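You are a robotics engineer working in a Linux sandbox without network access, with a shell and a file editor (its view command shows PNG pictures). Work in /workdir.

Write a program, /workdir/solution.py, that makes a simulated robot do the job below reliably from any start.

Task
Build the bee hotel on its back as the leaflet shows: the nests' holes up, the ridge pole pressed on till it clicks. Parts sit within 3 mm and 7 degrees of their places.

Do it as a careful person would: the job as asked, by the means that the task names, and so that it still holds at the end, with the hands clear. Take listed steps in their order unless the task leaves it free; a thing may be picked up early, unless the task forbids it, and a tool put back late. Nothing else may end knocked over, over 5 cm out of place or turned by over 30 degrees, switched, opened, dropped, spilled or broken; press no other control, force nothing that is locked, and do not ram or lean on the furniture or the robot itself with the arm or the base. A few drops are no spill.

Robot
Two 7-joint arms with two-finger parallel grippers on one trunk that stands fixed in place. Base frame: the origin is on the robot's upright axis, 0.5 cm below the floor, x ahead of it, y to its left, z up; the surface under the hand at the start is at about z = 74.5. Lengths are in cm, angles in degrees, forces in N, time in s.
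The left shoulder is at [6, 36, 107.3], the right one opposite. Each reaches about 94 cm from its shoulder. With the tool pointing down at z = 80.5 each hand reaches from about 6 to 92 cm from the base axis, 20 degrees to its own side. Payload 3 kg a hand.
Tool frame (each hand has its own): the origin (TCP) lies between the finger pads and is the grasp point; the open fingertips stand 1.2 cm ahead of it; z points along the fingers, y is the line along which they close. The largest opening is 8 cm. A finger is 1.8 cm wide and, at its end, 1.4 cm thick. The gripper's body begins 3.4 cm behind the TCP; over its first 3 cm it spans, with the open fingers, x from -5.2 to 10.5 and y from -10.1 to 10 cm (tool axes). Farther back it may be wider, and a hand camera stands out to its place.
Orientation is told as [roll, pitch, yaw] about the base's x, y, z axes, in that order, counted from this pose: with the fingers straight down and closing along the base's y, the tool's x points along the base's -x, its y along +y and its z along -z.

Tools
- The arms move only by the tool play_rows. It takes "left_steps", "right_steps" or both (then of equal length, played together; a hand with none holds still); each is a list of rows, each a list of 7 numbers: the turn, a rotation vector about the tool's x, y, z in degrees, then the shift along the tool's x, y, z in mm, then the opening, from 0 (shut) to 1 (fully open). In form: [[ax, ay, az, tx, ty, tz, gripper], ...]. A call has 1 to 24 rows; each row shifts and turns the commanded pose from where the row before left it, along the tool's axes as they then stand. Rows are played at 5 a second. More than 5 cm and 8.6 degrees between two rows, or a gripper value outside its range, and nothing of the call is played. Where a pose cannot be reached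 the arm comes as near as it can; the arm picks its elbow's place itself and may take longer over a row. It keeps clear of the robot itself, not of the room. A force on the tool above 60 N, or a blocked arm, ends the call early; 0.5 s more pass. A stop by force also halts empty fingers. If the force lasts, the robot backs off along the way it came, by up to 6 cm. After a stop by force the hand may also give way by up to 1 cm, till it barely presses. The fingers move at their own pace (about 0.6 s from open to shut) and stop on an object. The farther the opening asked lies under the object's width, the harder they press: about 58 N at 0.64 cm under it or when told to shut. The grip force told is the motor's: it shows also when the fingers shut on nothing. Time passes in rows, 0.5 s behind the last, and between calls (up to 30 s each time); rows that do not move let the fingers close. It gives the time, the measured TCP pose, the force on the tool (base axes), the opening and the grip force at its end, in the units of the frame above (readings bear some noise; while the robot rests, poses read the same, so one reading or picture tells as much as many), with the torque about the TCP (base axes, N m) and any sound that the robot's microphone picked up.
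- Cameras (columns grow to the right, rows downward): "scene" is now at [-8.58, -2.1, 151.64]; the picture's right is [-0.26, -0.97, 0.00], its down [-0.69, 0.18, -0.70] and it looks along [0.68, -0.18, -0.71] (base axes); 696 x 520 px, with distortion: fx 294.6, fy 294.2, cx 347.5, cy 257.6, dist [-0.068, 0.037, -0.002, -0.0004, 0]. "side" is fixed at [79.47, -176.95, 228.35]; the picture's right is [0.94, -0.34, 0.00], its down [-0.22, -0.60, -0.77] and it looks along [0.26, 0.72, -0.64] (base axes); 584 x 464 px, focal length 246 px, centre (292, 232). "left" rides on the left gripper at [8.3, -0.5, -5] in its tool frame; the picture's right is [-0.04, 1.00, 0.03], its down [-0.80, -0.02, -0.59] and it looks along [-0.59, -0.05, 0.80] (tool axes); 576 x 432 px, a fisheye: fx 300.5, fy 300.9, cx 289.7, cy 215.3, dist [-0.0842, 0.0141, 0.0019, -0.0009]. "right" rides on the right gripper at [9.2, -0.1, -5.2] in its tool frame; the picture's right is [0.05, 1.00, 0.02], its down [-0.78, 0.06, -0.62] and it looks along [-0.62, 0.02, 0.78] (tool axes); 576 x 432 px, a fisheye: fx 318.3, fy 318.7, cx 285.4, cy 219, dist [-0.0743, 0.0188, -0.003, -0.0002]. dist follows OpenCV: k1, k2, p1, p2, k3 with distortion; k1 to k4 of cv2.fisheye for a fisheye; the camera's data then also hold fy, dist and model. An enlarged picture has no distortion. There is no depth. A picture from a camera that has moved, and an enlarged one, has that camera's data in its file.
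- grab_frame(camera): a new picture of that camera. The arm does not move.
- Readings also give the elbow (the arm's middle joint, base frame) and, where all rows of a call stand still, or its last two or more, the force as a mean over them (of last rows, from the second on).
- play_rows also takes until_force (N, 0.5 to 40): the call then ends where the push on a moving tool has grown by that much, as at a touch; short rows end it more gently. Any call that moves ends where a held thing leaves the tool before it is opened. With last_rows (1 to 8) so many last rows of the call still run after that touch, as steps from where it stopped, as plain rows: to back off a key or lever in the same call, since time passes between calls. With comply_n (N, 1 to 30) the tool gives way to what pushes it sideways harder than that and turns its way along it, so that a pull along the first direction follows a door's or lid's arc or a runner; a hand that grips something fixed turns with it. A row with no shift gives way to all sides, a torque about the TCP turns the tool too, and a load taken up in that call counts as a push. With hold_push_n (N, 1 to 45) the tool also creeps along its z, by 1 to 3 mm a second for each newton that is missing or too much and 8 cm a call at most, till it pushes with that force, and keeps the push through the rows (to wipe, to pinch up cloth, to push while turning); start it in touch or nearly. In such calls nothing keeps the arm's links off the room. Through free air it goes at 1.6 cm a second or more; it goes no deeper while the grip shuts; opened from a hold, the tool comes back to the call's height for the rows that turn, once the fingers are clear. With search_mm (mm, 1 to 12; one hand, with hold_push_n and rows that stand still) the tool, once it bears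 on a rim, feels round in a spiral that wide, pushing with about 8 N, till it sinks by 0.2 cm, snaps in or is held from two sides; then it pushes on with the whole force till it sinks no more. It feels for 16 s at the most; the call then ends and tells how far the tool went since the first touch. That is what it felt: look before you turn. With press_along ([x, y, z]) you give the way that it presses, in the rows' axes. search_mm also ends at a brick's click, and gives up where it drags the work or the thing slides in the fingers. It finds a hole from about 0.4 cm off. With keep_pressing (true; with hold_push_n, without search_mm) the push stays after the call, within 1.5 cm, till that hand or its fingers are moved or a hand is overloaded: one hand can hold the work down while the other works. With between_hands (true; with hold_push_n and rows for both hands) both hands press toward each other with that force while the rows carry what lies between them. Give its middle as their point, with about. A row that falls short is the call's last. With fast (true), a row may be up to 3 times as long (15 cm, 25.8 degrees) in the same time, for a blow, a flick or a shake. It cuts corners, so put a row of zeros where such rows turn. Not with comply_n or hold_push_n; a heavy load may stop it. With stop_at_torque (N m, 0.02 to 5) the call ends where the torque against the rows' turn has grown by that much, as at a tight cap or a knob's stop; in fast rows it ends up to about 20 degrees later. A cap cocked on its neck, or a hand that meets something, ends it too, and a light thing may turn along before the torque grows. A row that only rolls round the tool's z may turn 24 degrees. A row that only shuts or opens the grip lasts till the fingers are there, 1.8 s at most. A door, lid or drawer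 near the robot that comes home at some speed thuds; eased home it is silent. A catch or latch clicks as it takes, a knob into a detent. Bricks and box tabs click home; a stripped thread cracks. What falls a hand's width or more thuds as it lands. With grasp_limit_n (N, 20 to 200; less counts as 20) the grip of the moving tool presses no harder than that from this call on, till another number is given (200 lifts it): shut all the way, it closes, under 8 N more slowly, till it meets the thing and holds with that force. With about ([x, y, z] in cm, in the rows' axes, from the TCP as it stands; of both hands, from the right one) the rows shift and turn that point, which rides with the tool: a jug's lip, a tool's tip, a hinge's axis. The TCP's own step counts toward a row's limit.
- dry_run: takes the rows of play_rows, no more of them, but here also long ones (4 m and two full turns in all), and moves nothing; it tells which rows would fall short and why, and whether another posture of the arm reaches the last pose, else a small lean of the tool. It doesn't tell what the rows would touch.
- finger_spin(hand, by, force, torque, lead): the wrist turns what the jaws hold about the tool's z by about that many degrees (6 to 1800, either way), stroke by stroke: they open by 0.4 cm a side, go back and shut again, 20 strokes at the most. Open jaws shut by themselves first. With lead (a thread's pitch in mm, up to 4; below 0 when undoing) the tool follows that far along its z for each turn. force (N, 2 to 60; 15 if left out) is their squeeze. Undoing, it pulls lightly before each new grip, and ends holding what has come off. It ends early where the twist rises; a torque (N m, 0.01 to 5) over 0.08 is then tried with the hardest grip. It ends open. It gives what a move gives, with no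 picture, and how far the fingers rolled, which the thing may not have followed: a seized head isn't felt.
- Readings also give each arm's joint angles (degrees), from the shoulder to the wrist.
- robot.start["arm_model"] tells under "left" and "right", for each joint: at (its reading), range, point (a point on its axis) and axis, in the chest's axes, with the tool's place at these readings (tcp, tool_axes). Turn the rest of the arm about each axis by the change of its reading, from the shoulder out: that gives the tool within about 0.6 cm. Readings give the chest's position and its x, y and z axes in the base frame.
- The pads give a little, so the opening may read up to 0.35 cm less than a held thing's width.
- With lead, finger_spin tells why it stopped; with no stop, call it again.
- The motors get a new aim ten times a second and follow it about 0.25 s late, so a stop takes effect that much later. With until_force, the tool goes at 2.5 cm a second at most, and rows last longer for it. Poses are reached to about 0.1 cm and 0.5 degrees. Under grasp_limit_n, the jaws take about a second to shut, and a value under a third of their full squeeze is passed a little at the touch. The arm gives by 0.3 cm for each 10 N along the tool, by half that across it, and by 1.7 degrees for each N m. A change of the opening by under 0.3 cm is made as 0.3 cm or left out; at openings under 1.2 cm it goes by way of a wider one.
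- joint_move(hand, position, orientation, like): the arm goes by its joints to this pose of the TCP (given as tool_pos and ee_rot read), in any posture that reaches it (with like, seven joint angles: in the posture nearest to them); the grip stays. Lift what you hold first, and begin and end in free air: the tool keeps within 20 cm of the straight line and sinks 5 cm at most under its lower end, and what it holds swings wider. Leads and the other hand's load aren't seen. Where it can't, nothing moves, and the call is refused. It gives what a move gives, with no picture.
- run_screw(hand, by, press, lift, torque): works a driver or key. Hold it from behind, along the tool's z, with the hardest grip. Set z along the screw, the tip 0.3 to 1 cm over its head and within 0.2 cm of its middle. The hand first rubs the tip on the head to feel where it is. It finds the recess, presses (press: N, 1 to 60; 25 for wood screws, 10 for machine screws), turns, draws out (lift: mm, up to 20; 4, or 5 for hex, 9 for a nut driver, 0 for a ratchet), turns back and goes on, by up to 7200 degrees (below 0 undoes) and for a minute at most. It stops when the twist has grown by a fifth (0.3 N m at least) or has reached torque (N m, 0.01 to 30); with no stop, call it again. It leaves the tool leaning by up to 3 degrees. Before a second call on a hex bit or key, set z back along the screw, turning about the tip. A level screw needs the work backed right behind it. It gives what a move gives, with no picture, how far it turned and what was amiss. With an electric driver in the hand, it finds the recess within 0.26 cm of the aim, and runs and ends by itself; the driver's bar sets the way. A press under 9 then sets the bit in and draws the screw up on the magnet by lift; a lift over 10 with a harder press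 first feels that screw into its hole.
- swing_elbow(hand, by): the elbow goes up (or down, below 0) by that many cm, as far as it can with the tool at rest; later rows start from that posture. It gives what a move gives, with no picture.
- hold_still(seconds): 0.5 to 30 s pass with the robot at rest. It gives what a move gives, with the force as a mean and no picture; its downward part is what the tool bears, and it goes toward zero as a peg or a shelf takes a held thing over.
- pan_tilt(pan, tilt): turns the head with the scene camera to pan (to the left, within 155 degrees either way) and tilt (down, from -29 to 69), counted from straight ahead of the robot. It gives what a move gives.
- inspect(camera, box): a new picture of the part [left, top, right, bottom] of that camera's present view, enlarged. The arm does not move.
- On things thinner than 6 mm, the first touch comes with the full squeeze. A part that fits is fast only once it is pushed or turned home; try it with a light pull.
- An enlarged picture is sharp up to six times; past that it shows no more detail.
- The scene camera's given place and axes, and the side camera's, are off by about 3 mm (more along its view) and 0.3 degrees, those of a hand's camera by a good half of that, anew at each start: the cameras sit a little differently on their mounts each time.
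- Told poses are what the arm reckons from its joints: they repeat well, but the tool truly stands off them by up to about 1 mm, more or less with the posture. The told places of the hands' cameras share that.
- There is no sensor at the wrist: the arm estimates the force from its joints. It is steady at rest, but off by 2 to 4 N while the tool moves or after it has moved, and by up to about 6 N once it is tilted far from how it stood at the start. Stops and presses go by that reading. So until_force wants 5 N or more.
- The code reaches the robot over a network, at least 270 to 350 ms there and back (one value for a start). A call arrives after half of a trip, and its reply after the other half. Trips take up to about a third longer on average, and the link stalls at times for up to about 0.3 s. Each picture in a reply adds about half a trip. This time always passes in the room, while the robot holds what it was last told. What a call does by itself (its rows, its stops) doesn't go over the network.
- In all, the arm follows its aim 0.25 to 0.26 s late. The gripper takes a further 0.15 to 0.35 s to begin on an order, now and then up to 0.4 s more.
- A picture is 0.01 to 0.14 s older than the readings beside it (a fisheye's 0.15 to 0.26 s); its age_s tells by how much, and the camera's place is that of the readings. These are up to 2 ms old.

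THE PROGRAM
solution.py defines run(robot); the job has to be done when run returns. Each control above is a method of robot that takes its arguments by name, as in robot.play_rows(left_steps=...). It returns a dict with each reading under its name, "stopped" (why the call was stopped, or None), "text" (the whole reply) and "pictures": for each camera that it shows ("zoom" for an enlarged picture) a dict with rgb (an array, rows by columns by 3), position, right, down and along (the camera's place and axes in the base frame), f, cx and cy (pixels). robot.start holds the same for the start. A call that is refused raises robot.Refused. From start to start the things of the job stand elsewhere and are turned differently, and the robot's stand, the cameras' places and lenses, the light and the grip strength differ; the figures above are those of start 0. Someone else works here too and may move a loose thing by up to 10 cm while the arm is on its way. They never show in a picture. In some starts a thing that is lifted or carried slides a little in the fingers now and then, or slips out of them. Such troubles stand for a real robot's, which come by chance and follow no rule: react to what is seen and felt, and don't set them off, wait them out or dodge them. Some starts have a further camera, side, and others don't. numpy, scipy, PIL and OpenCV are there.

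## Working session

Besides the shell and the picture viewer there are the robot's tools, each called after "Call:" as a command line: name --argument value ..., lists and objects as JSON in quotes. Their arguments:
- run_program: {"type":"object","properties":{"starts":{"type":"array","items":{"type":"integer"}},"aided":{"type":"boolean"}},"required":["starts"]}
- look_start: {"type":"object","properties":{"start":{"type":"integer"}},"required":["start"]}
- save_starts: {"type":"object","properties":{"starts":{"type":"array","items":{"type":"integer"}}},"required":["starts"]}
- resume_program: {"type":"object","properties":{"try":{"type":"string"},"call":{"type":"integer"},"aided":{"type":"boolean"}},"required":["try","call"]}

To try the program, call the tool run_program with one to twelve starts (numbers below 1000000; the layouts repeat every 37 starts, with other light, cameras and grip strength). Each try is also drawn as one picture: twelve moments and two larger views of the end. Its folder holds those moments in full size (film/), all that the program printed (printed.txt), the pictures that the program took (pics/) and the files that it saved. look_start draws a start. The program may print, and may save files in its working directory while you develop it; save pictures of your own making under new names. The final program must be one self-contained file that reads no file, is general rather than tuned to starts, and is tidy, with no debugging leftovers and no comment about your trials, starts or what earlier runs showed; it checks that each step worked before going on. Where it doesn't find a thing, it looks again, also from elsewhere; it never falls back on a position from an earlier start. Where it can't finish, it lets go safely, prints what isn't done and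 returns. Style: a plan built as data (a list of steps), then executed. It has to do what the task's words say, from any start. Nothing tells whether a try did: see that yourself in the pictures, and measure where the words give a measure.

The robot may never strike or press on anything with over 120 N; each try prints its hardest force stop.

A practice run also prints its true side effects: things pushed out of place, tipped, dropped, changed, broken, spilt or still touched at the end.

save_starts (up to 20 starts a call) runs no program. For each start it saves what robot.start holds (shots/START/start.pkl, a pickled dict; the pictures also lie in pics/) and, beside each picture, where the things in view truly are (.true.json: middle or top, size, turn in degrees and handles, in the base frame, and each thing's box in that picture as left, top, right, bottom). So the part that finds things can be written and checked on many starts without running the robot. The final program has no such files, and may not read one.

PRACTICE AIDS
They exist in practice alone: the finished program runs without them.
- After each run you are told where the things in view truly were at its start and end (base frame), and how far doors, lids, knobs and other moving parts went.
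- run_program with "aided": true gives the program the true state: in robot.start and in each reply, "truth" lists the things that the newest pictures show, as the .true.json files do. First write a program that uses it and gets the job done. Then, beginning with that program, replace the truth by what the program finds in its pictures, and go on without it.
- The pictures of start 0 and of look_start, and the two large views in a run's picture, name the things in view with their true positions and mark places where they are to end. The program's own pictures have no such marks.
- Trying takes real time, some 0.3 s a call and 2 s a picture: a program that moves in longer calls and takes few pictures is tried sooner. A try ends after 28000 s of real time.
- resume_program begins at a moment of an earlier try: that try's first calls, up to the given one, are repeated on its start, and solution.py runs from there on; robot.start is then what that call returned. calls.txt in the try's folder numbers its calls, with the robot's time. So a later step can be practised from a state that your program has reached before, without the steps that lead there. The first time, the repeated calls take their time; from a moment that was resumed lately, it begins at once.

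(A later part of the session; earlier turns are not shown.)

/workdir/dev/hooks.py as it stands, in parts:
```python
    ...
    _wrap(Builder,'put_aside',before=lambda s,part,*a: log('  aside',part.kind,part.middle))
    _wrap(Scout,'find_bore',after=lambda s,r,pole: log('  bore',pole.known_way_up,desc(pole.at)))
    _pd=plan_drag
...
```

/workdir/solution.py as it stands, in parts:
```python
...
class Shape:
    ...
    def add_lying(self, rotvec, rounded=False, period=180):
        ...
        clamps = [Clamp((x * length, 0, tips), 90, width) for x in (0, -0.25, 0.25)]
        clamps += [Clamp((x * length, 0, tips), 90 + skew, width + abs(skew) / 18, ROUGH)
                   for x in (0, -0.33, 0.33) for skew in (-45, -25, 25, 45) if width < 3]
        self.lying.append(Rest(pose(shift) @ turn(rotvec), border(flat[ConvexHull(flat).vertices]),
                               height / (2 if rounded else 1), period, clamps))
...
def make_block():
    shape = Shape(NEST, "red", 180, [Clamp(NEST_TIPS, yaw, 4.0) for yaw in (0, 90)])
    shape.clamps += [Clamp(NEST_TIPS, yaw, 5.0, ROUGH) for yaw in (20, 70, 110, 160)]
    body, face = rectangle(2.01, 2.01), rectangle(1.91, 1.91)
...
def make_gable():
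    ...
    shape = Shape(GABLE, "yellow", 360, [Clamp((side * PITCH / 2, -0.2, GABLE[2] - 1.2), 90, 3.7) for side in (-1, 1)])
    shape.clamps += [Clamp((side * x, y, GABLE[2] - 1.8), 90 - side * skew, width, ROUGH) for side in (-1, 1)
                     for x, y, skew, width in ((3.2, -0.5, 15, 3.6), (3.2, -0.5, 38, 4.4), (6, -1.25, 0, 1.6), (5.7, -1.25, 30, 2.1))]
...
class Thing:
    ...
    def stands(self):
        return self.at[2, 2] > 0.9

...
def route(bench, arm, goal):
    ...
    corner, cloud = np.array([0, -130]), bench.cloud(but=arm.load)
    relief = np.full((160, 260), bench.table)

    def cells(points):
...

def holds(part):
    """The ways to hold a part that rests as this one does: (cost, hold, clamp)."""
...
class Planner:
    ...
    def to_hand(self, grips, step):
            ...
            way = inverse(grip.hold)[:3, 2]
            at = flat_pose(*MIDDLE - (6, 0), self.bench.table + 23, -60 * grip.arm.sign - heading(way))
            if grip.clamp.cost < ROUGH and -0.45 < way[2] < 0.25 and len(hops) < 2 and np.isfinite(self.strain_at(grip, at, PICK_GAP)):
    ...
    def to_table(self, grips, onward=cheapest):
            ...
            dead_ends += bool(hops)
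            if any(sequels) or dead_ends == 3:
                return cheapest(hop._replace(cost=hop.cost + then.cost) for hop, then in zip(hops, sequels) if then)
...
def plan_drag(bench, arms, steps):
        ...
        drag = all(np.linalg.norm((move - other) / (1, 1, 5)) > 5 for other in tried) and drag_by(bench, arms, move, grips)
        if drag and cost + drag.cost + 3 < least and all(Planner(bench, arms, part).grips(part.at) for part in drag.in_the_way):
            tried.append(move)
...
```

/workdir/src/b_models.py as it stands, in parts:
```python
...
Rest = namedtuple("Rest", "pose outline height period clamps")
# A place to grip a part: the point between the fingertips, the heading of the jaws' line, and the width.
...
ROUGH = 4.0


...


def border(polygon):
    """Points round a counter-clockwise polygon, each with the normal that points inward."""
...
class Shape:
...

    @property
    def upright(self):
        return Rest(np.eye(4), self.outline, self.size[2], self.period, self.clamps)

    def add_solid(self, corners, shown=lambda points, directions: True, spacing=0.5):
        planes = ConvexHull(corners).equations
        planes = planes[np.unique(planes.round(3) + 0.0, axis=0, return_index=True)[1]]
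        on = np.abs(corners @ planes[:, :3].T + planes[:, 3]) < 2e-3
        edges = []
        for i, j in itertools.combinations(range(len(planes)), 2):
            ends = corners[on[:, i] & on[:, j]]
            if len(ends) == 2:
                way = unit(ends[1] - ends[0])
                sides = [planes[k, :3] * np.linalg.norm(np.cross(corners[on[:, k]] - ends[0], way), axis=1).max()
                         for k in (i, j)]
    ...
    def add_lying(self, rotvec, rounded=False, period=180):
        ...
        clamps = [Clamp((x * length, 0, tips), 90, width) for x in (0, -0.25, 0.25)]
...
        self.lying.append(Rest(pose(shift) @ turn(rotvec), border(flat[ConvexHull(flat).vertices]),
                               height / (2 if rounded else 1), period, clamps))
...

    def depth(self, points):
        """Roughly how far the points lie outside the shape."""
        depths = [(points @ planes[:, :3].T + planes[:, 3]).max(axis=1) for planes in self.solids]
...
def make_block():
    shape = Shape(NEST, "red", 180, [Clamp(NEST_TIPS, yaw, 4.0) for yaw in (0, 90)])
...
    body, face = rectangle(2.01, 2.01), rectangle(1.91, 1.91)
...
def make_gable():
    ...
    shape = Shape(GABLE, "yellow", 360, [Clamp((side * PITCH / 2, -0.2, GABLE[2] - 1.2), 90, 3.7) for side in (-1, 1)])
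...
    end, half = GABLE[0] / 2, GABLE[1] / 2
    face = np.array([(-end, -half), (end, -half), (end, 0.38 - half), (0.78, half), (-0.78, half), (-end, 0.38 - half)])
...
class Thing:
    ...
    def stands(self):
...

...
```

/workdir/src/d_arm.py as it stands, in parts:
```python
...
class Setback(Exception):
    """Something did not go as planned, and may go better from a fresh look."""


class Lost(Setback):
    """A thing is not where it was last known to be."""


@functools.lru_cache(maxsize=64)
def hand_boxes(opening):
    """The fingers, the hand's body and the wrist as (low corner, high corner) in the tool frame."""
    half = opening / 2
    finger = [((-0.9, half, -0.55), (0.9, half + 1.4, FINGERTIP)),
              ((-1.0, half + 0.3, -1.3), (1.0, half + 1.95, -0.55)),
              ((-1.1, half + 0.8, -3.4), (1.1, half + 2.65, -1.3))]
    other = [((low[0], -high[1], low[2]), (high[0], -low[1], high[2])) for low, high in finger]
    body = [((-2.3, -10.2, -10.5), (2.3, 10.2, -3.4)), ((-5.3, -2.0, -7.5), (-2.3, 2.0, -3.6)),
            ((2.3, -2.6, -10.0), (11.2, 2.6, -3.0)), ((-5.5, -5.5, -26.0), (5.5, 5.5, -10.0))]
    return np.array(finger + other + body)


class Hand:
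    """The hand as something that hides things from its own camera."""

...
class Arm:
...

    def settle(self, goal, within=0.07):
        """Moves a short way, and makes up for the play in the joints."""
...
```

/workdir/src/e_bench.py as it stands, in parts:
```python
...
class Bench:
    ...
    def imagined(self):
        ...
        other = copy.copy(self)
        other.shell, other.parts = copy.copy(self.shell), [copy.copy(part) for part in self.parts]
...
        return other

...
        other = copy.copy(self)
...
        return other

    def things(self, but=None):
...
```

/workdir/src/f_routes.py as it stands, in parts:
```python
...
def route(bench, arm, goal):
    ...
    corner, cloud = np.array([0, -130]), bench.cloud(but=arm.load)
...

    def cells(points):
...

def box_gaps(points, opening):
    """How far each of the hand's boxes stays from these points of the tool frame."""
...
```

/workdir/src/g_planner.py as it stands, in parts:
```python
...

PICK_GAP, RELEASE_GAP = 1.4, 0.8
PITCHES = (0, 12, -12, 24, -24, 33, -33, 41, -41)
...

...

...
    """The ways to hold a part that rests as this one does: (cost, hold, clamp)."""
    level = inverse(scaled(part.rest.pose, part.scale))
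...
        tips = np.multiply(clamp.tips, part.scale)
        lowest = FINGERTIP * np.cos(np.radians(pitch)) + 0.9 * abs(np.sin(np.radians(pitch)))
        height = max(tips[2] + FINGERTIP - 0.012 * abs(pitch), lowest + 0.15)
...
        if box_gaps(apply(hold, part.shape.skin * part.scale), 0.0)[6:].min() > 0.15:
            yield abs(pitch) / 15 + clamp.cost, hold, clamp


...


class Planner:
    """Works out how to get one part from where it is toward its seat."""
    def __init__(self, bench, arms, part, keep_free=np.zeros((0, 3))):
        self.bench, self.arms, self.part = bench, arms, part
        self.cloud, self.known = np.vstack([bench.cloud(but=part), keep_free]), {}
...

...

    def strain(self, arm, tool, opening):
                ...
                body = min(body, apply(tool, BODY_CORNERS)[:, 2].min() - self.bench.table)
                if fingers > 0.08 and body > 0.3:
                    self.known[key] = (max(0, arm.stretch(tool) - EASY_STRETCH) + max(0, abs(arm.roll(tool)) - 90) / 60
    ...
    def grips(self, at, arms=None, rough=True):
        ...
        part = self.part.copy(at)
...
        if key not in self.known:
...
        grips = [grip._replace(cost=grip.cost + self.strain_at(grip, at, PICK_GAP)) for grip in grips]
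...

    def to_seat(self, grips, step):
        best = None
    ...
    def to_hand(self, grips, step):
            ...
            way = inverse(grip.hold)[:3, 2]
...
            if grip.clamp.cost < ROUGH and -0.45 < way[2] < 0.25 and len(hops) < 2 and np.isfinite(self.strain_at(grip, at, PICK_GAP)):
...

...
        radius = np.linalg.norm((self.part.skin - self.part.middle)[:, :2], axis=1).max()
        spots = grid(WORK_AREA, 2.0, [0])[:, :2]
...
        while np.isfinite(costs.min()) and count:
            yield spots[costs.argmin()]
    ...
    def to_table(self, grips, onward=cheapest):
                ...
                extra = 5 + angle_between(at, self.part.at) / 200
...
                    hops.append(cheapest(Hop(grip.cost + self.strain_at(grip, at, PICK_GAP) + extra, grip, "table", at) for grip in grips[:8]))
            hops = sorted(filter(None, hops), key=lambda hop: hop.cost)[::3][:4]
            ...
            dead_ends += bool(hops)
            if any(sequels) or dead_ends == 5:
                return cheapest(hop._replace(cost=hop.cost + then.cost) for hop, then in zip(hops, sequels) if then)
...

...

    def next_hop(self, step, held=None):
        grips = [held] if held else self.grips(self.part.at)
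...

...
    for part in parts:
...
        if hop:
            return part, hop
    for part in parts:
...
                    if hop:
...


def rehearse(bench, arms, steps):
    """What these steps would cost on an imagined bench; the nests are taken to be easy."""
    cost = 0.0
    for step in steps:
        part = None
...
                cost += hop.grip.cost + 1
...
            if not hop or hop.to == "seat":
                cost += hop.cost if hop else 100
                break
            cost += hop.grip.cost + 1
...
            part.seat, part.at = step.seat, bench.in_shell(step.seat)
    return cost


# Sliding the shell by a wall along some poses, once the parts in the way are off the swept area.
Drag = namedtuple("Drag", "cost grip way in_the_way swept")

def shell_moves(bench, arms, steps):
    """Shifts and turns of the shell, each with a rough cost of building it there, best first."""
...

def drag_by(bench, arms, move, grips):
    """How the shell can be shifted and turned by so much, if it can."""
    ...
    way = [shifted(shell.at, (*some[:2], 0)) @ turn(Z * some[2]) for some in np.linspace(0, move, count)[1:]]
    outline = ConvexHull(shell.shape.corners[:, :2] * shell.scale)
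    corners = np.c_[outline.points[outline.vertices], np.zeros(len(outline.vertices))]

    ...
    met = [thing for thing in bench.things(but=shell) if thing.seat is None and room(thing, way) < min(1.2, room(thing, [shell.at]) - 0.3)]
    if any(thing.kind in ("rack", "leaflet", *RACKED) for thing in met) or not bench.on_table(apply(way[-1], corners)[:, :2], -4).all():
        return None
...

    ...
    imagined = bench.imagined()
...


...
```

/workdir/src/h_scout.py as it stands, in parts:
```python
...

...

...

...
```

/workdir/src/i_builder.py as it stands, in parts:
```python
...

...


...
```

View /workdir/pics/m.png

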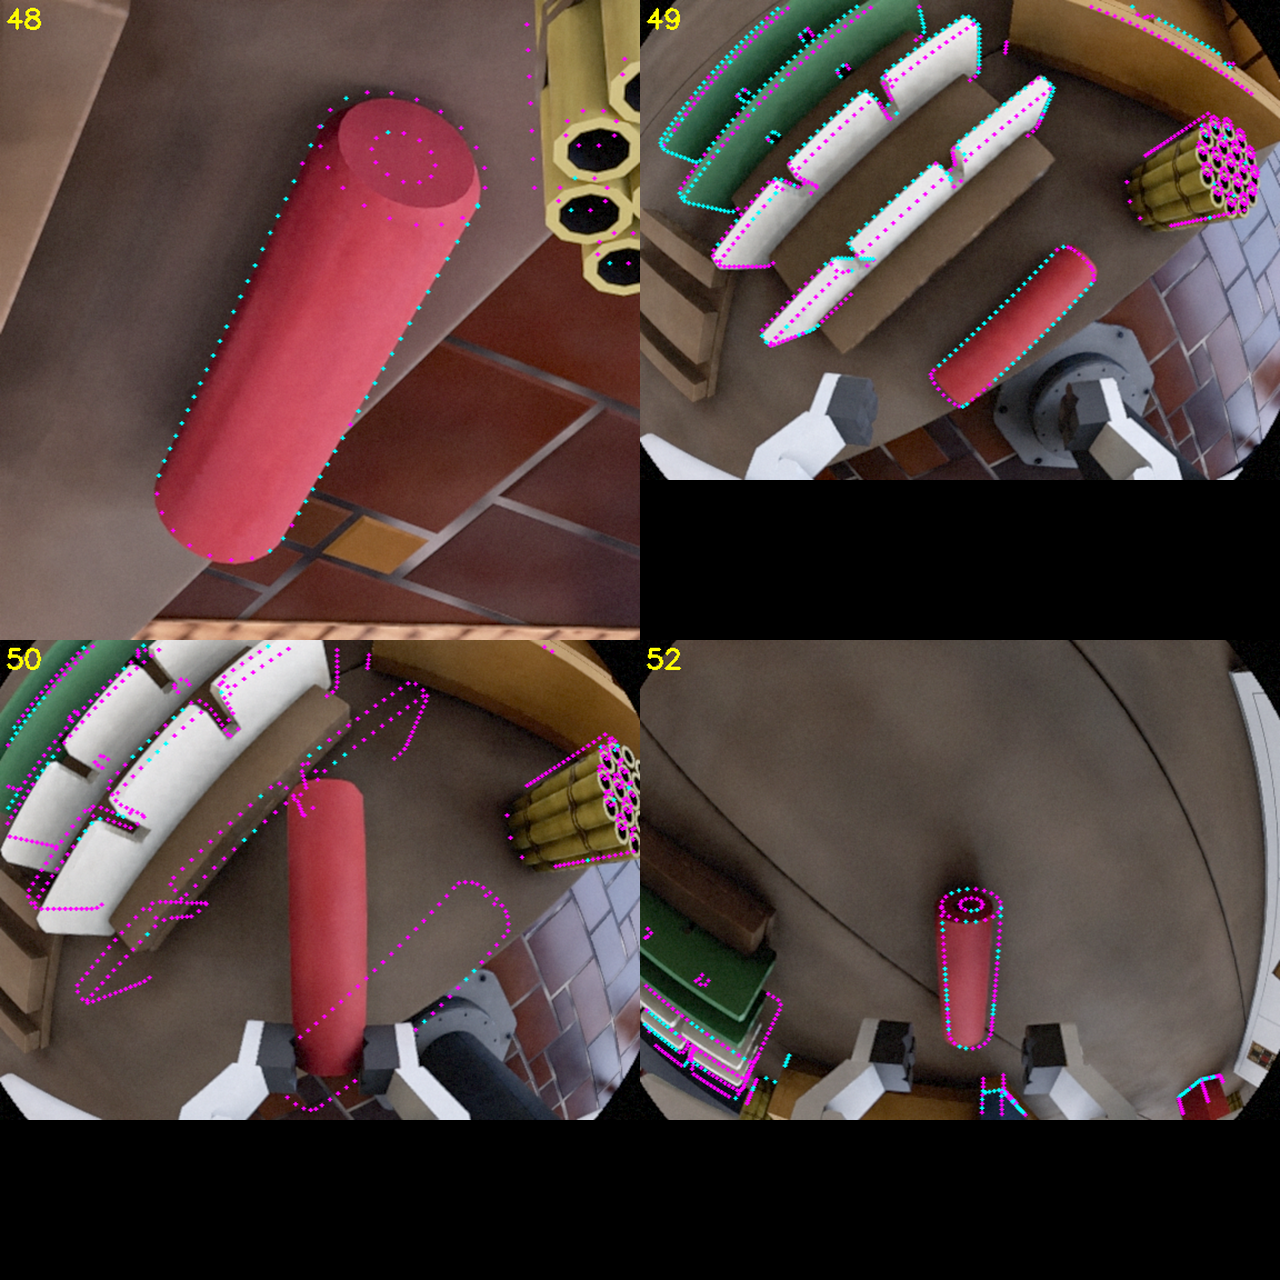

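```bash
cd /workdir; git init -q 2>/dev/null; cat > .gitignore <<'E'
runs
shots
pics
start0
__pycache__
E
git add -A >/dev/null 2>&1; git -c user.name=a -c user.email=a@b commit -qm wip 2>&1 | tail -1
cat > dev/ed.py <<'E'
def sub(path, old, new, count=1):
    path='/workdir/'+path; s=open(path).read()
    assert s.count(old)>=1, ('NOT FOUND', path, old[:70])
    assert count==0 or s.count(old)==count, ('MANY', path, old[:70], s.count(old))
    open(path,'w').write(s.replace(old,new))
def between(path, start, end, new):
    path='/workdir/'+path; s=open(path).read(); a=s.index(start); b=s.index(end,a) if end else len(s)
    open(path,'w').write(s[:a]+new+s[b:])
E
cd dev; python3 - <<'E'
from ed import *
f='src/b_models.py'
between(f,'# A place to grip a part','def border(','''# A place to grip a part: the point between the fingertips, the heading of the jaws' line, and the width.
# One that costs ROUGH or more serves only to fetch the part to a better place; where the jaws stand
# askew (a rotation vector), the part swings round by that much as they shut.
Clamp = namedtuple("Clamp", "tips yaw width cost askew", defaults=[0.0, np.zeros(3)])
ROUGH = 4.0


def askew(clamps, axis, angles):
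    return [clamp._replace(width=clamp.width + angle / 18, cost=ROUGH + angle / 30, askew=axis * angle * way)
            for clamp in clamps for angle in angles for way in (-1, 1)]


''')
sub(f,'''        clamps += [Clamp((x * length, 0, tips), 90 + skew, width + abs(skew) / 18, ROUGH)
                   for x in (0, -0.33, 0.33) for skew in (-45, -25, 25, 45) if width < 3]
''','''        clamps += askew([Clamp((x * length, 0, tips), 90, width) for x in (0, -0.33, 0.33) if width < 3], Z, (15, 30, 45))
''')
sub(f,'shape.clamps += [Clamp(NEST_TIPS, yaw, 5.0, ROUGH) for yaw in (20, 70, 110, 160)]','shape.clamps += askew(shape.clamps, Z, [20])')
between(f,'    shape.clamps += [Clamp((side * x, y, GABLE[2] - 1.8)','    end, half = GABLE','''    others = [Clamp((side * x, y, GABLE[2] - 2.2), 90 - side * skew, width, ROUGH) for side in (-1, 1)
              for x, y, skew, width in ((3.2, -0.5, 30, 3.8), (5.8, -1.2, 0, 1.7), (5.7, -1.25, 30, 2.1))]
    others.append(Clamp((0, 0, GABLE[2] - 2.2), 90, GABLE[1], ROUGH))
    shape.clamps += others + askew(others, X, (14, 25)) + askew(others, Z, [18])
''')
sub(f,'return self.at[2, 2] > 0.9','return self.rest.pose[2, 2] > 0.9')

f='src/f_routes.py'
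sub(f,'''    relief = np.full((160, 260), bench.table)
''','''    movable = [part for part in bench.parts if part.seat is None and part is not arm.load and not part.rack]
    relief = np.full((160, 260), bench.table + max((part.rest.height for part in movable), default=0))
''')

f='src/g_planner.py'
sub(f,'MIDDLE = np.array([54.0, 0.0])','MIDDLE = np.array([54.0, 0.0])    # where both hands work at ease\nMEETING_HEIGHT = 23.0')
between(f,'def holds(part)','class Planner','''def holds(part, rough):
    """The ways to hold a part that rests as this one does: (cost, hold, clamp)."""
    level = inverse(scaled(part.rest.pose, part.scale))
    clamps = [clamp for clamp in part.rest.clamps if rough or clamp.cost < ROUGH]
    for clamp, flip, pitch in itertools.product(clamps, (-90, 90), PITCHES):
        tips = np.multiply(clamp.tips, part.scale)
        lowest = FINGERTIP * np.cos(np.radians(pitch)) + 0.9 * abs(np.sin(np.radians(pitch)))
        height = max(tips[2] + FINGERTIP - 0.012 * abs(pitch), lowest + 0.15)
        hold = inverse(level @ tool_pose((*tips[:2], height), clamp.yaw + flip, clamp.askew) @ turn(Y * pitch))
        if box_gaps(apply(hold, part.shape.skin * part.scale), 0.0)[6:].min() > 0.15:
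            yield abs(pitch) / 15 + clamp.cost, hold, clamp


def swung(part, grip):
    """The pose that a part takes as the jaws shut on it."""
    frame = pose((part.at @ inverse(grip.hold))[:3, 3], (part.at @ inverse(part.rest.pose))[:3, :3])
    return nudge(np.r_[0, 0, 0, grip.clamp.askew], frame) @ part.at


''')
sub(f,'''        self.cloud, self.known = np.vstack([bench.cloud(but=part), keep_free]), {}
''','''        self.cloud, self.known = np.vstack([bench.cloud(but=part), keep_free]), {}
        self.ground = cKDTree(self.cloud[:, :2])

    def room(self, at):
        """How far the part would stand from its nearest neighbour."""
        skin = self.part.copy(at).skin
        return self.ground.query(skin[::1 + len(skin) // 150, :2], distance_upper_bound=3)[0].min()
''')
between(f,'        key = part.rest.pose.tobytes()','    def to_seat','''        key = part.rest.pose.tobytes(), rough
        if key not in self.known:
            self.known[key] = list(holds(part, rough))
        grips = [Grip(cost, arm, hold, clamp) for cost, hold, clamp in self.known[key] for arm in arms or self.arms]
        grips = [grip._replace(cost=grip.cost + self.strain_at(grip, at, PICK_GAP)) for grip in grips]
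        grips = [grip for grip in grips if np.isfinite(grip.cost) and (not grip.clamp.askew.any() or self.room(swung(part, grip)) > 0.4)]
        return sorted(grips, key=lambda grip: grip.cost)

''')
sub(f,'at = flat_pose(*MIDDLE - (6, 0), self.bench.table + 23, -60 * grip.arm.sign - heading(way))','at = flat_pose(*MIDDLE, self.bench.table + MEETING_HEIGHT, -90 * grip.arm.sign - heading(way))')
between(f,'    def free_spots','        while np.isfinite(costs.min())','''    def free_spots(self, count=18):
        radius = np.linalg.norm((self.part.skin - self.part.middle)[:, :2], axis=1).max()
        spots = grid(WORK_AREA, 2.0, [0])[:, :2]
        room = self.ground.query(spots)[0]
        costs = np.linalg.norm(spots - MIDDLE, axis=1) - 4 * np.minimum(room - radius, 7)
        costs[(room < 4) | ~self.bench.on_table(spots, min(radius, 3))] = np.inf
''')
sub(f,'''                hops.append(cheapest(Hop(grip.cost + self.strain_at(grip, at, PICK_GAP) + extra, grip, "table", at) for grip in grips[:8]))''','''                if self.room(at) > 1.5:
                    hops.append(cheapest(Hop(grip.cost + self.strain_at(grip, at, PICK_GAP) + extra, grip, "table", at) for grip in grips[:8]))''')
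sub(f,'dead_ends == 3','dead_ends == 5')
between(f,'def rehearse','# Sliding the shell','''def next_move(bench, arms, step):
    """The part to carry next for a step, and its hop: one of the step's kind, or else a neighbour that is in its way."""
    parts = bench.loose(step.kind)
    for part in parts:
        hop = Planner(bench, arms, part).next_hop(step)
        if hop:
            return part, hop
    for part in parts:
        if not Planner(bench, arms, part).grips(part.at):
            others = [other for other in bench.parts if other.seat is None and other.kind != step.kind]
            others = sorted(others, key=lambda other: np.linalg.norm(other.middle - part.middle))[:3]
            for some in [*([other] for other in others), others[:2], others]:
                if some and Planner(bench.without(some), arms, part).grips(part.at):
                    hop = Planner(bench, arms, some[0], some[0].skin).aside()
                    if hop:
                        return some[0], hop
    return None, None


def rehearse(bench, arms, steps):
    """What these steps would cost on an imagined bench; the nests are taken to be easy."""
    cost = 0.0
    for step in steps:
        part = None
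        for _ in range(0 if step.kind in NESTS else 5):
            part, hop = next_move(bench, arms, step)
            if hop and hop.to == "hand":
                cost += hop.grip.cost + 1
                part.at = hop.goal
                hop = Planner(bench, arms, part).next_hop(step, hop.next)
            if not hop or hop.to == "seat":
                cost += hop.cost if hop else 100
                break
            cost += hop.grip.cost + 1
            part.at = hop.goal
        for part in [part] if part and part.kind == step.kind else bench.loose(step.kind)[:1]:
            part.seat, part.at = step.seat, bench.in_shell(step.seat)
    return cost


''')
sub(f,'''    def next_hop(self, step, held=None):''','''    def aside(self, held=None):
        return self.to_table([held] if held else self.grips(self.part.at))

    def next_hop(self, step, held=None):''')
between(f,'        if drag and cost + drag.cost + 3 < least and all',None,'''        if drag and cost + drag.cost + 3 < least:
            tried.append(move)
            total = cost + drag.cost + rehearse_drag(bench, arms, drag, steps) / 2
            if total < least:
                best, least = drag, total
    return best


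''')
sub(f,'''def plan_drag(''','''def rehearse_drag(bench, arms, drag, steps):
    imagined = bench.imagined()
    for part in drag.in_the_way:
        twin = imagined.parts[bench.parts.index(part)]
        hop = Planner(imagined, arms, twin, drag.swept).aside()
        if not hop:
            return np.inf
        twin.at = hop.goal
    imagined.shift_shell(drag.way[-1])
    return rehearse(imagined, arms, steps)


def plan_drag(''')
f='src/e_bench.py'
sub(f,'''[copy.copy(part) for part in self.parts]
        return other
''','''[copy.copy(part) for part in self.parts]
        for part in other.parts:
            part.known_way_up = True
        return other

    def without(self, parts):
        other = copy.copy(self)
        other.parts = [part for part in self.parts if part not in parts]
        return other
''')
E
cat > t8.py <<'E'
from lib import *
def simulate(B,verbose=True):
    arms=[OffArm('left'),OffArm('right')]; out=[]
    for p in B.parts: p.known_way_up=True
    for step in PLAN:
        held=None
        for n in range(6):
            t0=time.time()
            if held: hop=Planner(B,arms,part).next_hop(step,held)
            else: part,hop=next_move(B,arms,step)
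            if not hop: out.append(step.kind+':FAIL(%s)'%[len(Planner(B,arms,p).grips(p.at)) for p in B.loose(step.kind)]); break
            a=hop.grip.arm; tl=part.at@inverse(hop.grip.hold)
            if verbose: print('%-14s'%part.kind,part.middle,hop.to,a.side,'cost %.1f short %.2f pitch %.0f'%(hop.cost,hop.short,np.degrees(np.arcsin(tl[2,0]))),hop.grip.clamp.askew,desc(hop.goal),'%.1fs'%(time.time()-t0))
            if hop.cost>2.5 or hop.to!='seat': out.append('%s%s%.0f%s'%(part.kind[:2],a.side[0].upper() if hop.to=='seat' else '>'+hop.to[0],hop.cost,'~'*int(hop.grip.clamp.cost>=ROUGH)))
            if hop.to=='seat': part.seat=hop.goal; B.shift_shell(B.shell.at); break
            part.at=hop.goal; held=hop.next and hop.next._replace(cost=0)
    return ' '.join(out)
if __name__=='__main__':
  for f in sys.argv[1:]:
    st,fx=pickle.load(open(f'/workdir/runs/{f}/bench.pkl','rb')); print(f,simulate(loadbench(st),len(sys.argv)==2))
E
(python3 t10.py L/1 L/8 L/10 L/13 L/14 > /tmp/p1.txt 2>&1 &); python3 t10.py L/19 L/23 L/25 L/29 012_start106 > /tmp/p2.txt 2>&1; sleep 45; cat /tmp/p1.txt /tmp/p2.txt
```

```text
bash: line 168: git: command not found
L/1 57s  | whR6 neR3 ga>t19~ gaR7 ro>t5 roof board:FAIL([58]) ri>t25~ ri>h8
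L/8 75s  | ga>t14 gaR5 ro>t6 ri>t8 ri>h2
L/10 196s [-10.   6.] 0 right ['nest'] | ga>t16~ gaR4 ridge pole:FAIL([0])
L/19 56s [-2.  0.] 105 right [] | gaR5 ri>h2
L/23 51s  | ga>t21~ gaR7 roR8 roL3 ri>t15 ri>h10 riR4
L/25 68s [-8. -2.] 0 left [] | drR4 gable block:FAIL([206]) ri>h2
L/29 95s [-8. -2.] 15 left ['cane', 'cane'] | dr>t13 neR8 ga>t10 gaL5 ri>t5 ri>h0
012_start106 60s [-2.  6.] -30 left [] | caR3 gaL5 ri>t15~ ri>h0
```

```bash
cd /workdir/dev; cat /tmp/p1.txt | tail -2; cat > t11.py <<'E'
from lib import *
import cProfile,pstats
st,fx=pickle.load(open('/workdir/runs/L/25/bench.pkl','rb')); B=loadbench(st); arms=[OffArm('left'),OffArm('right')]
B.shift_shell(shifted(B.shell.at,(-8,-2,0)))
for step in PLAN[:13]:
    p=B.loose(step.kind)[0]; p.seat=step.seat
B.shift_shell(B.shell.at)
g=B.loose('gable block')[0]; P=Planner(B,arms,g); step=PLAN[13]; print(B.shell.scale)
for c,h,cl in holds(g,False):
  for a in arms:
    at=B.in_shell(shifted(step.seat,Z*1.75)); t=at@inverse(h)
    if c<1: print(a.side,round(c,1),cl.tips[0],'stretch %.1f roll %.0f'%(a.stretch(t),a.roll(t)),np.array(clearance(a,t,cl.width*g.scale+.8,P.cloud)))
st,fx=pickle.load(open('/workdir/runs/L/1/bench.pkl','rb')); B=loadbench(st)
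grips = Planner(B, arms, B.shell).grips(B.shell.at); print(len(grips),[(g.arm.side[0],round(g.cost,1)) for g in grips[:30]])
mv=shell_moves(B,arms,PLAN); print([(round(c,1),m) for c,m in mv[:5]],[c for c,m in mv if not m.any()],mv[1500][0])
n=0
for i,(c,m) in enumerate(mv[:4000]):
    d=drag_by(B,arms,m,grips[:30])
    if d: print(i,c,m,d.cost,[p.kind for p in d.in_the_way]); n+=1
    if n>5: break
cProfile.run('rehearse(B.imagined(),arms,PLAN)','/tmp/prof'); pstats.Stats('/tmp/prof').sort_stats('cumtime').print_stats(16)
E
python3 t11.py 2>&1 | cut -c1-250 | grep -v "^$"
```

```text
L/8 75s  | ga>t14 gaR5 ro>t6 ri>t8 ri>h2
L/10 196s [-10.   6.] 0 right ['nest'] | ga>t16~ gaR4 ridge pole:FAIL([0])
0.930232558139535
left 0.0 -2.4 stretch 61.0 roll -21 [0.07 2.91]
right 0.0 -2.4 stretch 67.9 roll -170 [0.07 2.91]
left 0.8 -2.4 stretch 62.8 roll -21 [0.06 2.48]
right 0.8 -2.4 stretch 65.7 roll -170 [0.06 2.48]
left 0.8 -2.4 stretch 59.6 roll -21 [0.05 2.25]
right 0.8 -2.4 stretch 70.5 roll -170 [0.05 2.25]
left 0.0 -2.4 stretch 61.0 roll 159 [0.07 2.88]
right 0.0 -2.4 stretch 67.9 roll 10 [0.07 2.88]
left 0.8 -2.4 stretch 59.6 roll 159 [0.05 2.56]
right 0.8 -2.4 stretch 70.5 roll 10 [0.05 2.56]
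left 0.8 -2.4 stretch 62.8 roll 159 [0.06 1.39]
right 0.8 -2.4 stretch 65.7 roll 10 [0.06 1.39]
left 0.0 2.4 stretch 62.9 roll -18 [0.11 2.88]
right 0.0 2.4 stretch 65.4 roll -167 [0.11 2.88]
left 0.8 2.4 stretch 65.0 roll -18 [0.05 2.56]
right 0.8 2.4 stretch 63.4 roll -167 [0.05 2.56]
left 0.8 2.4 stretch 61.2 roll -18 [0.06 1.39]
right 0.8 2.4 stretch 67.8 roll -167 [0.06 1.39]
left 0.0 2.4 stretch 62.9 roll 162 [0.11 2.91]
right 0.0 2.4 stretch 65.4 roll 13 [0.11 2.91]
left 0.8 2.4 stretch 61.2 roll 162 [0.06 2.48]
right 0.8 2.4 stretch 67.8 roll 13 [0.06 2.48]
left 0.8 2.4 stretch 65.0 roll 162 [0.05 2.23]
right 0.8 2.4 stretch 63.4 roll 13 [0.05 2.23]
93 [('r', 0.0), ('r', 0.0), ('r', 0.0), ('r', 0.0), ('l', 0.0), ('r', np.float64(0.0)), ('r', np.float64(0.1)), ('r', 0.8), ('r', 0.8), ('r', 0.8), ('r', 0.8), ('r', 0.8), ('l', 0.8), ('r', np.float64(0.9)), ('r', np.float64(0.9)), ('r', np.float64(0
[(np.float64(4.9), array([-16.,  10.,   0.])), (np.float64(5.0), array([-18.,   8.,   0.])), (np.float64(5.0), array([-14.,  12.,   0.])), (np.float64(5.0), array([-14.,  14.,   0.])), (np.float64(5.0), array([-16.,  12.,   0.]))] [np.float64(44.4099
2377 9.100894402041515 [-12.  -2.  30.] 4.0 ['cane bundle', 'drilled log']
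2607 9.935808521603466 [-12.  -4.  30.] 4.0 ['cane bundle', 'drilled log']
2667 10.146622844344687 [-10.  -2.  30.] 4.0 ['cane bundle', 'drilled log']
2677 10.169243599809452 [-10.  -6. 105.] 4.0 ['cane bundle', 'drilled log']
2800 10.682305926786503 [-10.   0.  15.] 2.0 ['cane bundle']
2832 10.892924130358997 [-10.  -4.  45.] 4.0 ['cane bundle', 'drilled log']
Mon Jan  4 21:35:22 2027    /tmp/prof
         3030321 function calls (3026553 primitive calls) in 18.029 seconds
   Ordered by: cumulative time
   List reduced from 179 to 16 due to restriction <16>
   ncalls  tottime  percall  cumtime  percall filename:lineno(function)
        1    0.000    0.000   18.033   18.033 {built-in method builtins.exec}
        1    0.000    0.000   18.033   18.033 <string>:1(<module>)
        1    0.000    0.000   18.032   18.032 /workdir/src/g_planner.py:181(rehearse)
       11    0.003    0.000   17.955    1.632 /workdir/src/g_planner.py:162(next_move)
       12    0.000    0.000   17.722    1.477 /workdir/src/g_planner.py:155(next_hop)
       61    0.062    0.001   10.568    0.173 /workdir/src/g_planner.py:83(grips)
     5864    1.592    0.000    9.913    0.002 /workdir/src/f_routes.py:54(clearance)
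        5    0.007    0.001    9.397    1.879 /workdir/src/g_planner.py:135(to_table)
    31731    0.120    0.000    9.080    0.000 /workdir/src/g_planner.py:80(strain_at)
    31731    0.176    0.000    8.574    0.000 /workdir/src/g_planner.py:67(strain)
     9896    4.900    0.000    8.152    0.001 /workdir/src/f_routes.py:47(box_gaps)
        6    0.030    0.005    6.025    1.004 /workdir/src/g_planner.py:106(to_hand)
   127654    4.206    0.000    4.206    0.000 {method 'reduce' of 'numpy.ufunc' objects}
     2695    0.195    0.000    3.134    0.001 /workdir/src/g_planner.py:35(holds)
```

```bash
cd /workdir/dev; pkill -f t10.py; python3 - <<'E'
from ed import *
f='src/f_routes.py'
between(f,'def box_gaps',None,'''def box_gap(points, boxes, enough):
    """How far these boxes stay from the points, up to a gap that is enough."""
    low, high = boxes.transpose(1, 0, 2)
    for k in (2, 0, 1):
        points = points[(points[:, k] > low[:, k].min() - enough) & (points[:, k] < high[:, k].max() + enough)]
    beyond = np.maximum(np.maximum(low[..., None] - points.T, points.T - high[..., None]), 0)
    return np.sqrt(np.einsum("ijk,ijk->ik", beyond, beyond).min(initial=enough ** 2))


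def clearance(arm, tool, opening, cloud):
    """How far the fingers, and how far the rest of the hand, stay from these points."""
    cloud = cloud[cloud[:, 2] > min(tool[2, 3] - 4, apply(tool, BODY_CORNERS)[:, 2].min() - 1.5)]
    points, boxes = apply(inverse(tool), cloud), hand_boxes(opening)
    offsets = cloud - arm.wrist(tool)
    wrist = np.sqrt(np.einsum("ij,ij->i", offsets, offsets).min(initial=1e4)) - WRIST_RADIUS
    return box_gap(points, boxes[:6], 2.0), min(box_gap(points, boxes[6:], 2.0), wrist)


''')
sub('src/h_scout.py','self.bench.cloud())) > 2)','self.bench.cloud())) > 1.9)')
f='src/g_planner.py'
between(f,'def holds(part','def swung','''@functools.lru_cache(maxsize=64)
def holds(shape, stands, lying, scale, rough):
    pass


''')
between(f,'@functools.lru_cache(maxsize=64)\ndef holds','def swung','''@functools.lru_cache(maxsize=64)
def holds(shape, resting, scale, rough):
    """The ways to hold a part that rests in the given one of its ways: (cost, hold, clamp)."""
    rest, found = shape.rests[resting], []
    for clamp, flip, pitch in itertools.product(rest.clamps, (-90, 90), PITCHES):
        tips = np.multiply(clamp.tips, scale)
        lowest = FINGERTIP * np.cos(np.radians(pitch)) + 0.9 * abs(np.sin(np.radians(pitch)))
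        height = max(tips[2] + FINGERTIP - 0.012 * abs(pitch), lowest + 0.15)
        hold = inverse(tool_pose((*tips[:2], height), clamp.yaw + flip, clamp.askew) @ turn(Y * pitch)) @ scaled(rest.pose, scale)
        if (rough or clamp.cost < ROUGH) and box_gap(apply(hold, shape.skin * scale), hand_boxes(0.0)[6:], 0.2) > 0.15:
            found.append((abs(pitch) / 15 + clamp.cost, hold, clamp))
    return found


''')
between(f,'        key = part.rest.pose.tobytes(), rough','        grips = [grip._replace(cost','''        grips = [Grip(cost, arm, hold, clamp)
                 for cost, hold, clamp in holds(part.shape, part.resting, part.scale, rough) for arm in arms or self.arms]
''')
sub(f,'PICK_GAP, RELEASE_GAP = 1.4, 0.8','PICK_GAP, RELEASE_GAP = 1.4, 0.6')
sub(f,'if fingers > 0.08 and','if fingers > 0.03 and')
between(f,'def shell_moves','def drag_by','''def floor_plan(shell):
    return ConvexHull(shell.shape.corners[:, :2] * shell.scale)


def stays(thing):
    return thing.kind in ("rack", "leaflet", *RACKED)


def shell_moves(bench, arms, steps):
    """Shifts and turns of the shell, each with a rough cost of building it there, best first."""
    shell, sides = bench.shell, floor_plan(bench.shell).equations
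    moves = box(np.arange(-26, 7, 2), np.arange(-20, 25, 2), np.arange(-120, 121, 15))
    costs = 3 * moves.any(axis=1) + 0.1 * np.hypot(*moves[:, :2].T) + 0.02 * np.abs(moves[:, 2])
    middles = (shell.at[:2, 3] + moves[:, :2]) @ (1, 1j)
    spins = np.exp(1j * np.radians(heading(shell.at[:3, 0]) + moves[:, 2]))

    def seen_from_shell(points):
        return (np.atleast_2d(points)[:, :2] @ (1, 1j) - middles[:, None]) / spins[:, None]

    def distances(point, others):
        return np.abs(seen_from_shell(others) - shell.scale * complex(*point[:2])).min(axis=1)

    for thing in filter(stays, bench.things()):
        corners = seen_from_shell(thing.place(thing.shape.corners))[..., None]
        room = (corners.real * sides[:, 0] + corners.imag * sides[:, 1] + sides[:, 2]).max(axis=2).min(axis=1)
        costs[(room < 0.3) & moves.any(axis=1)] = np.inf
    for step in steps:
        fetches = [max((np.linalg.norm((part.middle - arm.shoulder)[:2]) for part in bench.loose(step.kind)), default=0) for arm in arms]
        costs += np.min([np.interp(distances(step.seat[:3, 3], arm.shoulder), (75, 79, 80, 120), (0, 2.5, 8, 60))
                         + (fetch > max(min(fetches), 78)) * (3 if step.kind in RACKED else 0.6)
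                         for arm, fetch in zip(arms, fetches)], axis=0)
        if bench.leaflet:
            costs += np.maximum(0, 11 - distances(step.seat[:3, 3], bench.leaflet.skin[bench.leaflet.shape.skin[:, 2] < 0.1][::3]))
    for pole in bench.loose("ridge pole"):
        level = pole.at @ inverse(scaled(pole.rest.pose, pole.scale))
        hand = apply(level, box([0], np.linspace(-9, 9, 7), [0]))
        costs += np.maximum(0, 4 - np.min([distances(point, hand) for point in ring(11, 16, (0, 2))], axis=0))
    return [(costs[index], moves[index]) for index in np.argsort(costs)]


''')
sub(f,'''    outline = ConvexHull(shell.shape.corners[:, :2] * shell.scale)
''','''    outline = floor_plan(shell)
''')
sub(f,'if any(thing.kind in ("rack", "leaflet", *RACKED) for thing in met) or','if any(map(stays, met)) or')
sub(f,'(6 if least < 50 else 20)','(5 if least < 50 else 12)')
f='src/b_models.py'
sub(f,'''    def add_solid(''','''    @property
    def rests(self):
        return [self.upright, *self.lying]

    def add_solid(''')
between(f,'    @property\n    def stands','    def depth(self, points):\n        return self.shape','''    @property
    def resting(self):
        """Which of its ways to rest the thing is nearest to."""
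        return int(np.argmax([rest.pose[2, :3] @ self.at[2, :3] for rest in self.shape.rests]))

    @property
    def rest(self):
        return self.shape.rests[self.resting]

    @property
    def stands(self):
        return self.resting == 0

''')

f='src/d_arm.py'
sub(f,'''    def settle(self, goal''','''    def unwind(self, goal):
        """Goes by the joints to a pose that points down, in the posture that the arm started in."""
        self.reply = self.robot.joint_move(hand=self.side, position=goal[:3, 3].tolist(), orientation=[0, 0, float(heading(-goal[:3, 0]))],
                                           like=list(self.robot.start[f"{self.side}_joint angles"]))
        self.play([])

    def settle(self, goal''')
f='src/h_scout.py'
between(f,'    def park','    def can_look_from','''    def go(self, arm, goal):
        """A hand that lies level, or is to, tips over at a place where its wrist has room."""
        tipping = (arm.tool[2, 2] > -0.55) != (goal[2, 2] > -0.55)
        roomy = tool_pose((MIDDLE[0], 28 * arm.sign, self.bench.table + MEETING_HEIGHT + 3), -90 * arm.sign)
        for stop in [roomy] * bool(tipping) + [goal]:
            arm.move(*route(self.bench, arm, stop), stride=3.0 if arm.load else 4.5)

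    def park(self, arm):
        """Takes an arm out of the other's way; a load stays over the table."""
        home = tool_pose((58, 50 * arm.sign, self.bench.table + 18) if arm.load else (34, 58 * arm.sign, SURVEY_HEIGHT - 4))
        if gap(arm.tool, home) > 3:
            try:
                self.go(arm, home)
            except Setback:
                if arm.tool[2, 3] < self.bench.table + 16:
                    raise
                arm.unwind(home)

    def travel(self, arm, goal, meeting=None):
        for other in self.arms:
            if other not in (arm, meeting):
                self.park(other)
        self.go(arm, goal)

    def look_from(self, arm, tool, points=None):
        arm.asked = arm.asked if arm.load else FULL_OPENING
        self.travel(arm, tool)
        return arm.look(points)

''')
sub(f,'''            arm.asked = FULL_OPENING
            self.travel(arm, tool_pose((x, y * arm.sign, SURVEY_HEIGHT)))
            views.append(arm.look([(x + ahead, y * arm.sign, USUAL_TABLE + 4) for ahead in (-11, 48)]))
''','''            stretch = [(x + ahead, y * arm.sign, USUAL_TABLE + 4) for ahead in (-11, 48)]
            views.append(self.look_from(arm, tool_pose((x, y * arm.sign, SURVEY_HEIGHT)), stretch))
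''')
sub(f,'''                arm.asked = FULL_OPENING
                self.travel(arm, tool)
                views.append(arm.look(shell.skin if distance > 25 else None))
''','''                views.append(self.look_from(arm, tool, shell.skin if distance > 25 else None))
''')
sub(f,'''                arm.asked = FULL_OPENING
                self.travel(arm, tool)
                view = arm.look(pole.skin)
''','''                view = self.look_from(arm, tool, pole.skin)
''')

f='src/i_builder.py'
sub(f,'grip.clamp.cost == ROUGH else','grip.clamp.cost >= ROUGH else')
sub(f,'''        arm.load, arm.grip = thing, grip._replace(cost=0.0)
''','''        hold = grip.hold @ inverse(thing.at) @ swung(thing, grip)
        clamp = Clamp(grip.clamp.tips, grip.clamp.yaw, (arm.opening + 0.1) / thing.scale, grip.clamp.cost)
        arm.load, arm.grip = thing, Grip(0.0, arm, hold, clamp)
''')
sub(f,'if grip.clamp.cost == ROUGH:','if grip.clamp.cost >= ROUGH:')
between(f,'    def make_fast','    def put_aside','''    def make_fast(self, arm, part, step):
        arm.heard_click = False
        if step.clicks or self.height_over_seat(arm, part) > 0.18:
            self.press(arm, part, step.clicks)
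            if self.height_over_seat(arm, part) > 0.28:
                raise Setback(f"the {part.kind} does not go home")

    def next_move(self, step):
        """The part to carry next for a step, and its hop."""
        for arm in self.arms:
            if arm.load:
                planner = Planner(self.bench, self.arms, arm.load)
                hop = (arm.load.kind == step.kind and planner.next_hop(step, arm.grip)) or planner.aside(arm.grip)
                if not hop:
                    raise Setback(f"there is no free place for the {arm.load.kind}")
                return arm.load, hop
        for part in self.bench.loose(step.kind):
            self.find_bore(part)
        part, hop = next_move(self.bench, self.arms, step)
        if not hop:
            raise Lost(f"no {step.kind} is to be had")
        return part, hop

    def build(self, step):
        """One step of the plan, from wherever its part is now."""
        for _ in range(14):
            if self.placed and self.placed.step is step:
                return self.make_fast(self.placed.arm, self.placed.part, step)
            part, hop = self.next_move(step)
            arm = hop.grip.arm
            if not arm.load:
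                self.pick(part, hop.grip)
                if part.kind != step.kind:
                    self.set_down(arm, hop.goal)
            elif hop.to == "table":
                self.set_down(arm, hop.goal)
            elif hop.to == "hand":
                self.carry(arm, hop.goal)
                self.pick(part, hop.next)
            else:
                self.insert(arm, step, hop)
        raise Setback(f"the {step.kind} got no nearer to its seat")

''')
sub(f,'''        self.travel(arm, shifted(goal @ inverse(arm.grip.hold), Z * 1.5))
        arm.settle(''','''        self.carry(arm, shifted(goal, Z * 1.5))
        arm.settle(''')
sub(f,'''        part.seat = hop.goal
        arm.rise(5)
''','''        part.seat, self.placed = hop.goal, Placed(step, part, arm, shifted(arm.tool, Z * 5))
        arm.rise(5)
''')
sub(f,'''ATTEMPTS = 8
''','''ATTEMPTS = 8
# The part that was put in last, and the tool pose from which it is checked.
Placed = namedtuple("Placed", "step part arm tool")
''')
sub(f,'''    """Carries out the plan."""
''','''    """Carries out the plan."""

    placed = None
''')
sub(f,'''    def make_fast(self, arm, part, step):
        arm.heard_click = False
''','''    def make_fast(self, step, part, arm, tool):
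        if gap(arm.tool, tool) > 1:
            self.travel(arm, tool)
''')
sub(f,'return self.make_fast(self.placed.arm, self.placed.part, step)','return self.make_fast(*self.placed)')
sub(f,'''        bench, part = self.bench, arm.load
''','''        bench, part, arm.heard_click = self.bench, arm.load, False
''')
sub(f,'''            arm, planner = self.holder(part), Planner(self.bench, self.arms, part, keep_free)
            hop = planner.to_table([arm.grip] if arm else planner.grips(part.at))
''','''            arm = self.holder(part)
            hop = Planner(self.bench, self.arms, part, keep_free).aside(arm and arm.grip)
''')
sub(f,'''        if lost:
            for arm in self.arms:
                if arm.load:
                    self.put_aside(arm.load)
            self.survey()
''','''            if arm.load and lost and trouble.thing is arm.load:
                self.give_up(arm)
        if lost:
            self.survey()
''')
sub(f,'''    def place_shell(''','''    def give_up(self, arm):
        """Lowers whatever the hand holds till it rests, over a free spot if there is one, and lets it go."""
        for x, y in Planner(self.bench, self.arms, arm.load).free_spots():
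            tool = tool_pose((x, y, self.bench.table + 12), heading(arm.outward((x, y, 0))))
            if arm.reaches(shifted(tool, -Z * 10)):
                self.travel(arm, tool)
                break
        arm.feel(shifted(arm.tool, Z * (self.bench.table + 1.5 - arm.tool[2, 3])), force=6)
        self.let_go(arm, 2 * PICK_GAP)
        arm.rise(8)

    def place_shell(''')
between(f,'    def stand_clear','def run','''    def stand_clear(self):
        for action, arm in itertools.product((self.give_up, self.park), self.arms):
            try:
                if arm.load or action == self.park:
                    action(arm)
            except (Setback, arm.robot.Refused) as trouble:
                print(f"The hands may not be clear: {trouble}.")


''')
f='src/d_arm.py'
sub(f,'''    """Something did not go as planned, and may go better from a fresh look."""
''','''    """Something did not go as planned, and may go better from a fresh look."""

    def __init__(self, words, thing=None):
        super().__init__(words)
        self.thing = thing
''')
sub('src/h_scout.py','raise Lost(f"the {thing.kind} is not where it should be")','raise Lost(f"the {thing.kind} is not where it should be", thing)')
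sub('dev/hooks.py',"_wrap(Scout,'find_bore',after=lambda s,r,pole: log(","_wrap(Scout,'find_bore',after=lambda s,r,pole: pole.kind=='ridge pole' and log(")
E
cat build.sh; cd ..; dev/build.sh dev/hooks.py; cd dev; (python3 t10.py L/1 L/8 L/13 L/14 > /tmp/p1.txt 2>&1 &); python3 t10.py L/19 L/23 L/25 L/29  > /tmp/p2.txt 2>&1; sleep 20; cat /tmp/p1.txt /tmp/p2.txt
```

```text
#!/bin/bash
# build.sh [extra files...] : concatenates src + extras into solution.py
cd /workdir; cat src/[a-z]_*.py "$@" > solution.py; python3 -m py_compile solution.py && wc -l solution.py
1854 solution.py
L/1 63s [-12.  -2.] 30 right ['cane', 'dril'] | neR3 ga>t21~ gaR6 roof board:FAIL([48, 58]) ri>t22~ ri>h2
L/8 77s [-10.   0.] 0 left ['dril', 'dril'] | ga>t14 gaR4 ri>t7 ri>h1
L/13 33s [-4. -4.] 75 right ['cane', 'cane'] | drR8 gaL7 ri>h2
L/19 30s [-2.  0.] 105 right [] | gaR4 ri>h2
L/23 77s [-14. -10.] 75 right ['dril'] | ga>t17~ gaL4 ri>t7 ri>h1
L/25 28s [-8. -2.] 0 left [] | drR4 gaL4 ri>h2
L/29 61s [-8. -2.] 15 left ['cane', 'cane'] | dr>t13 neR8 ga>t9 gaL4 ri>t6 ri>h1
```

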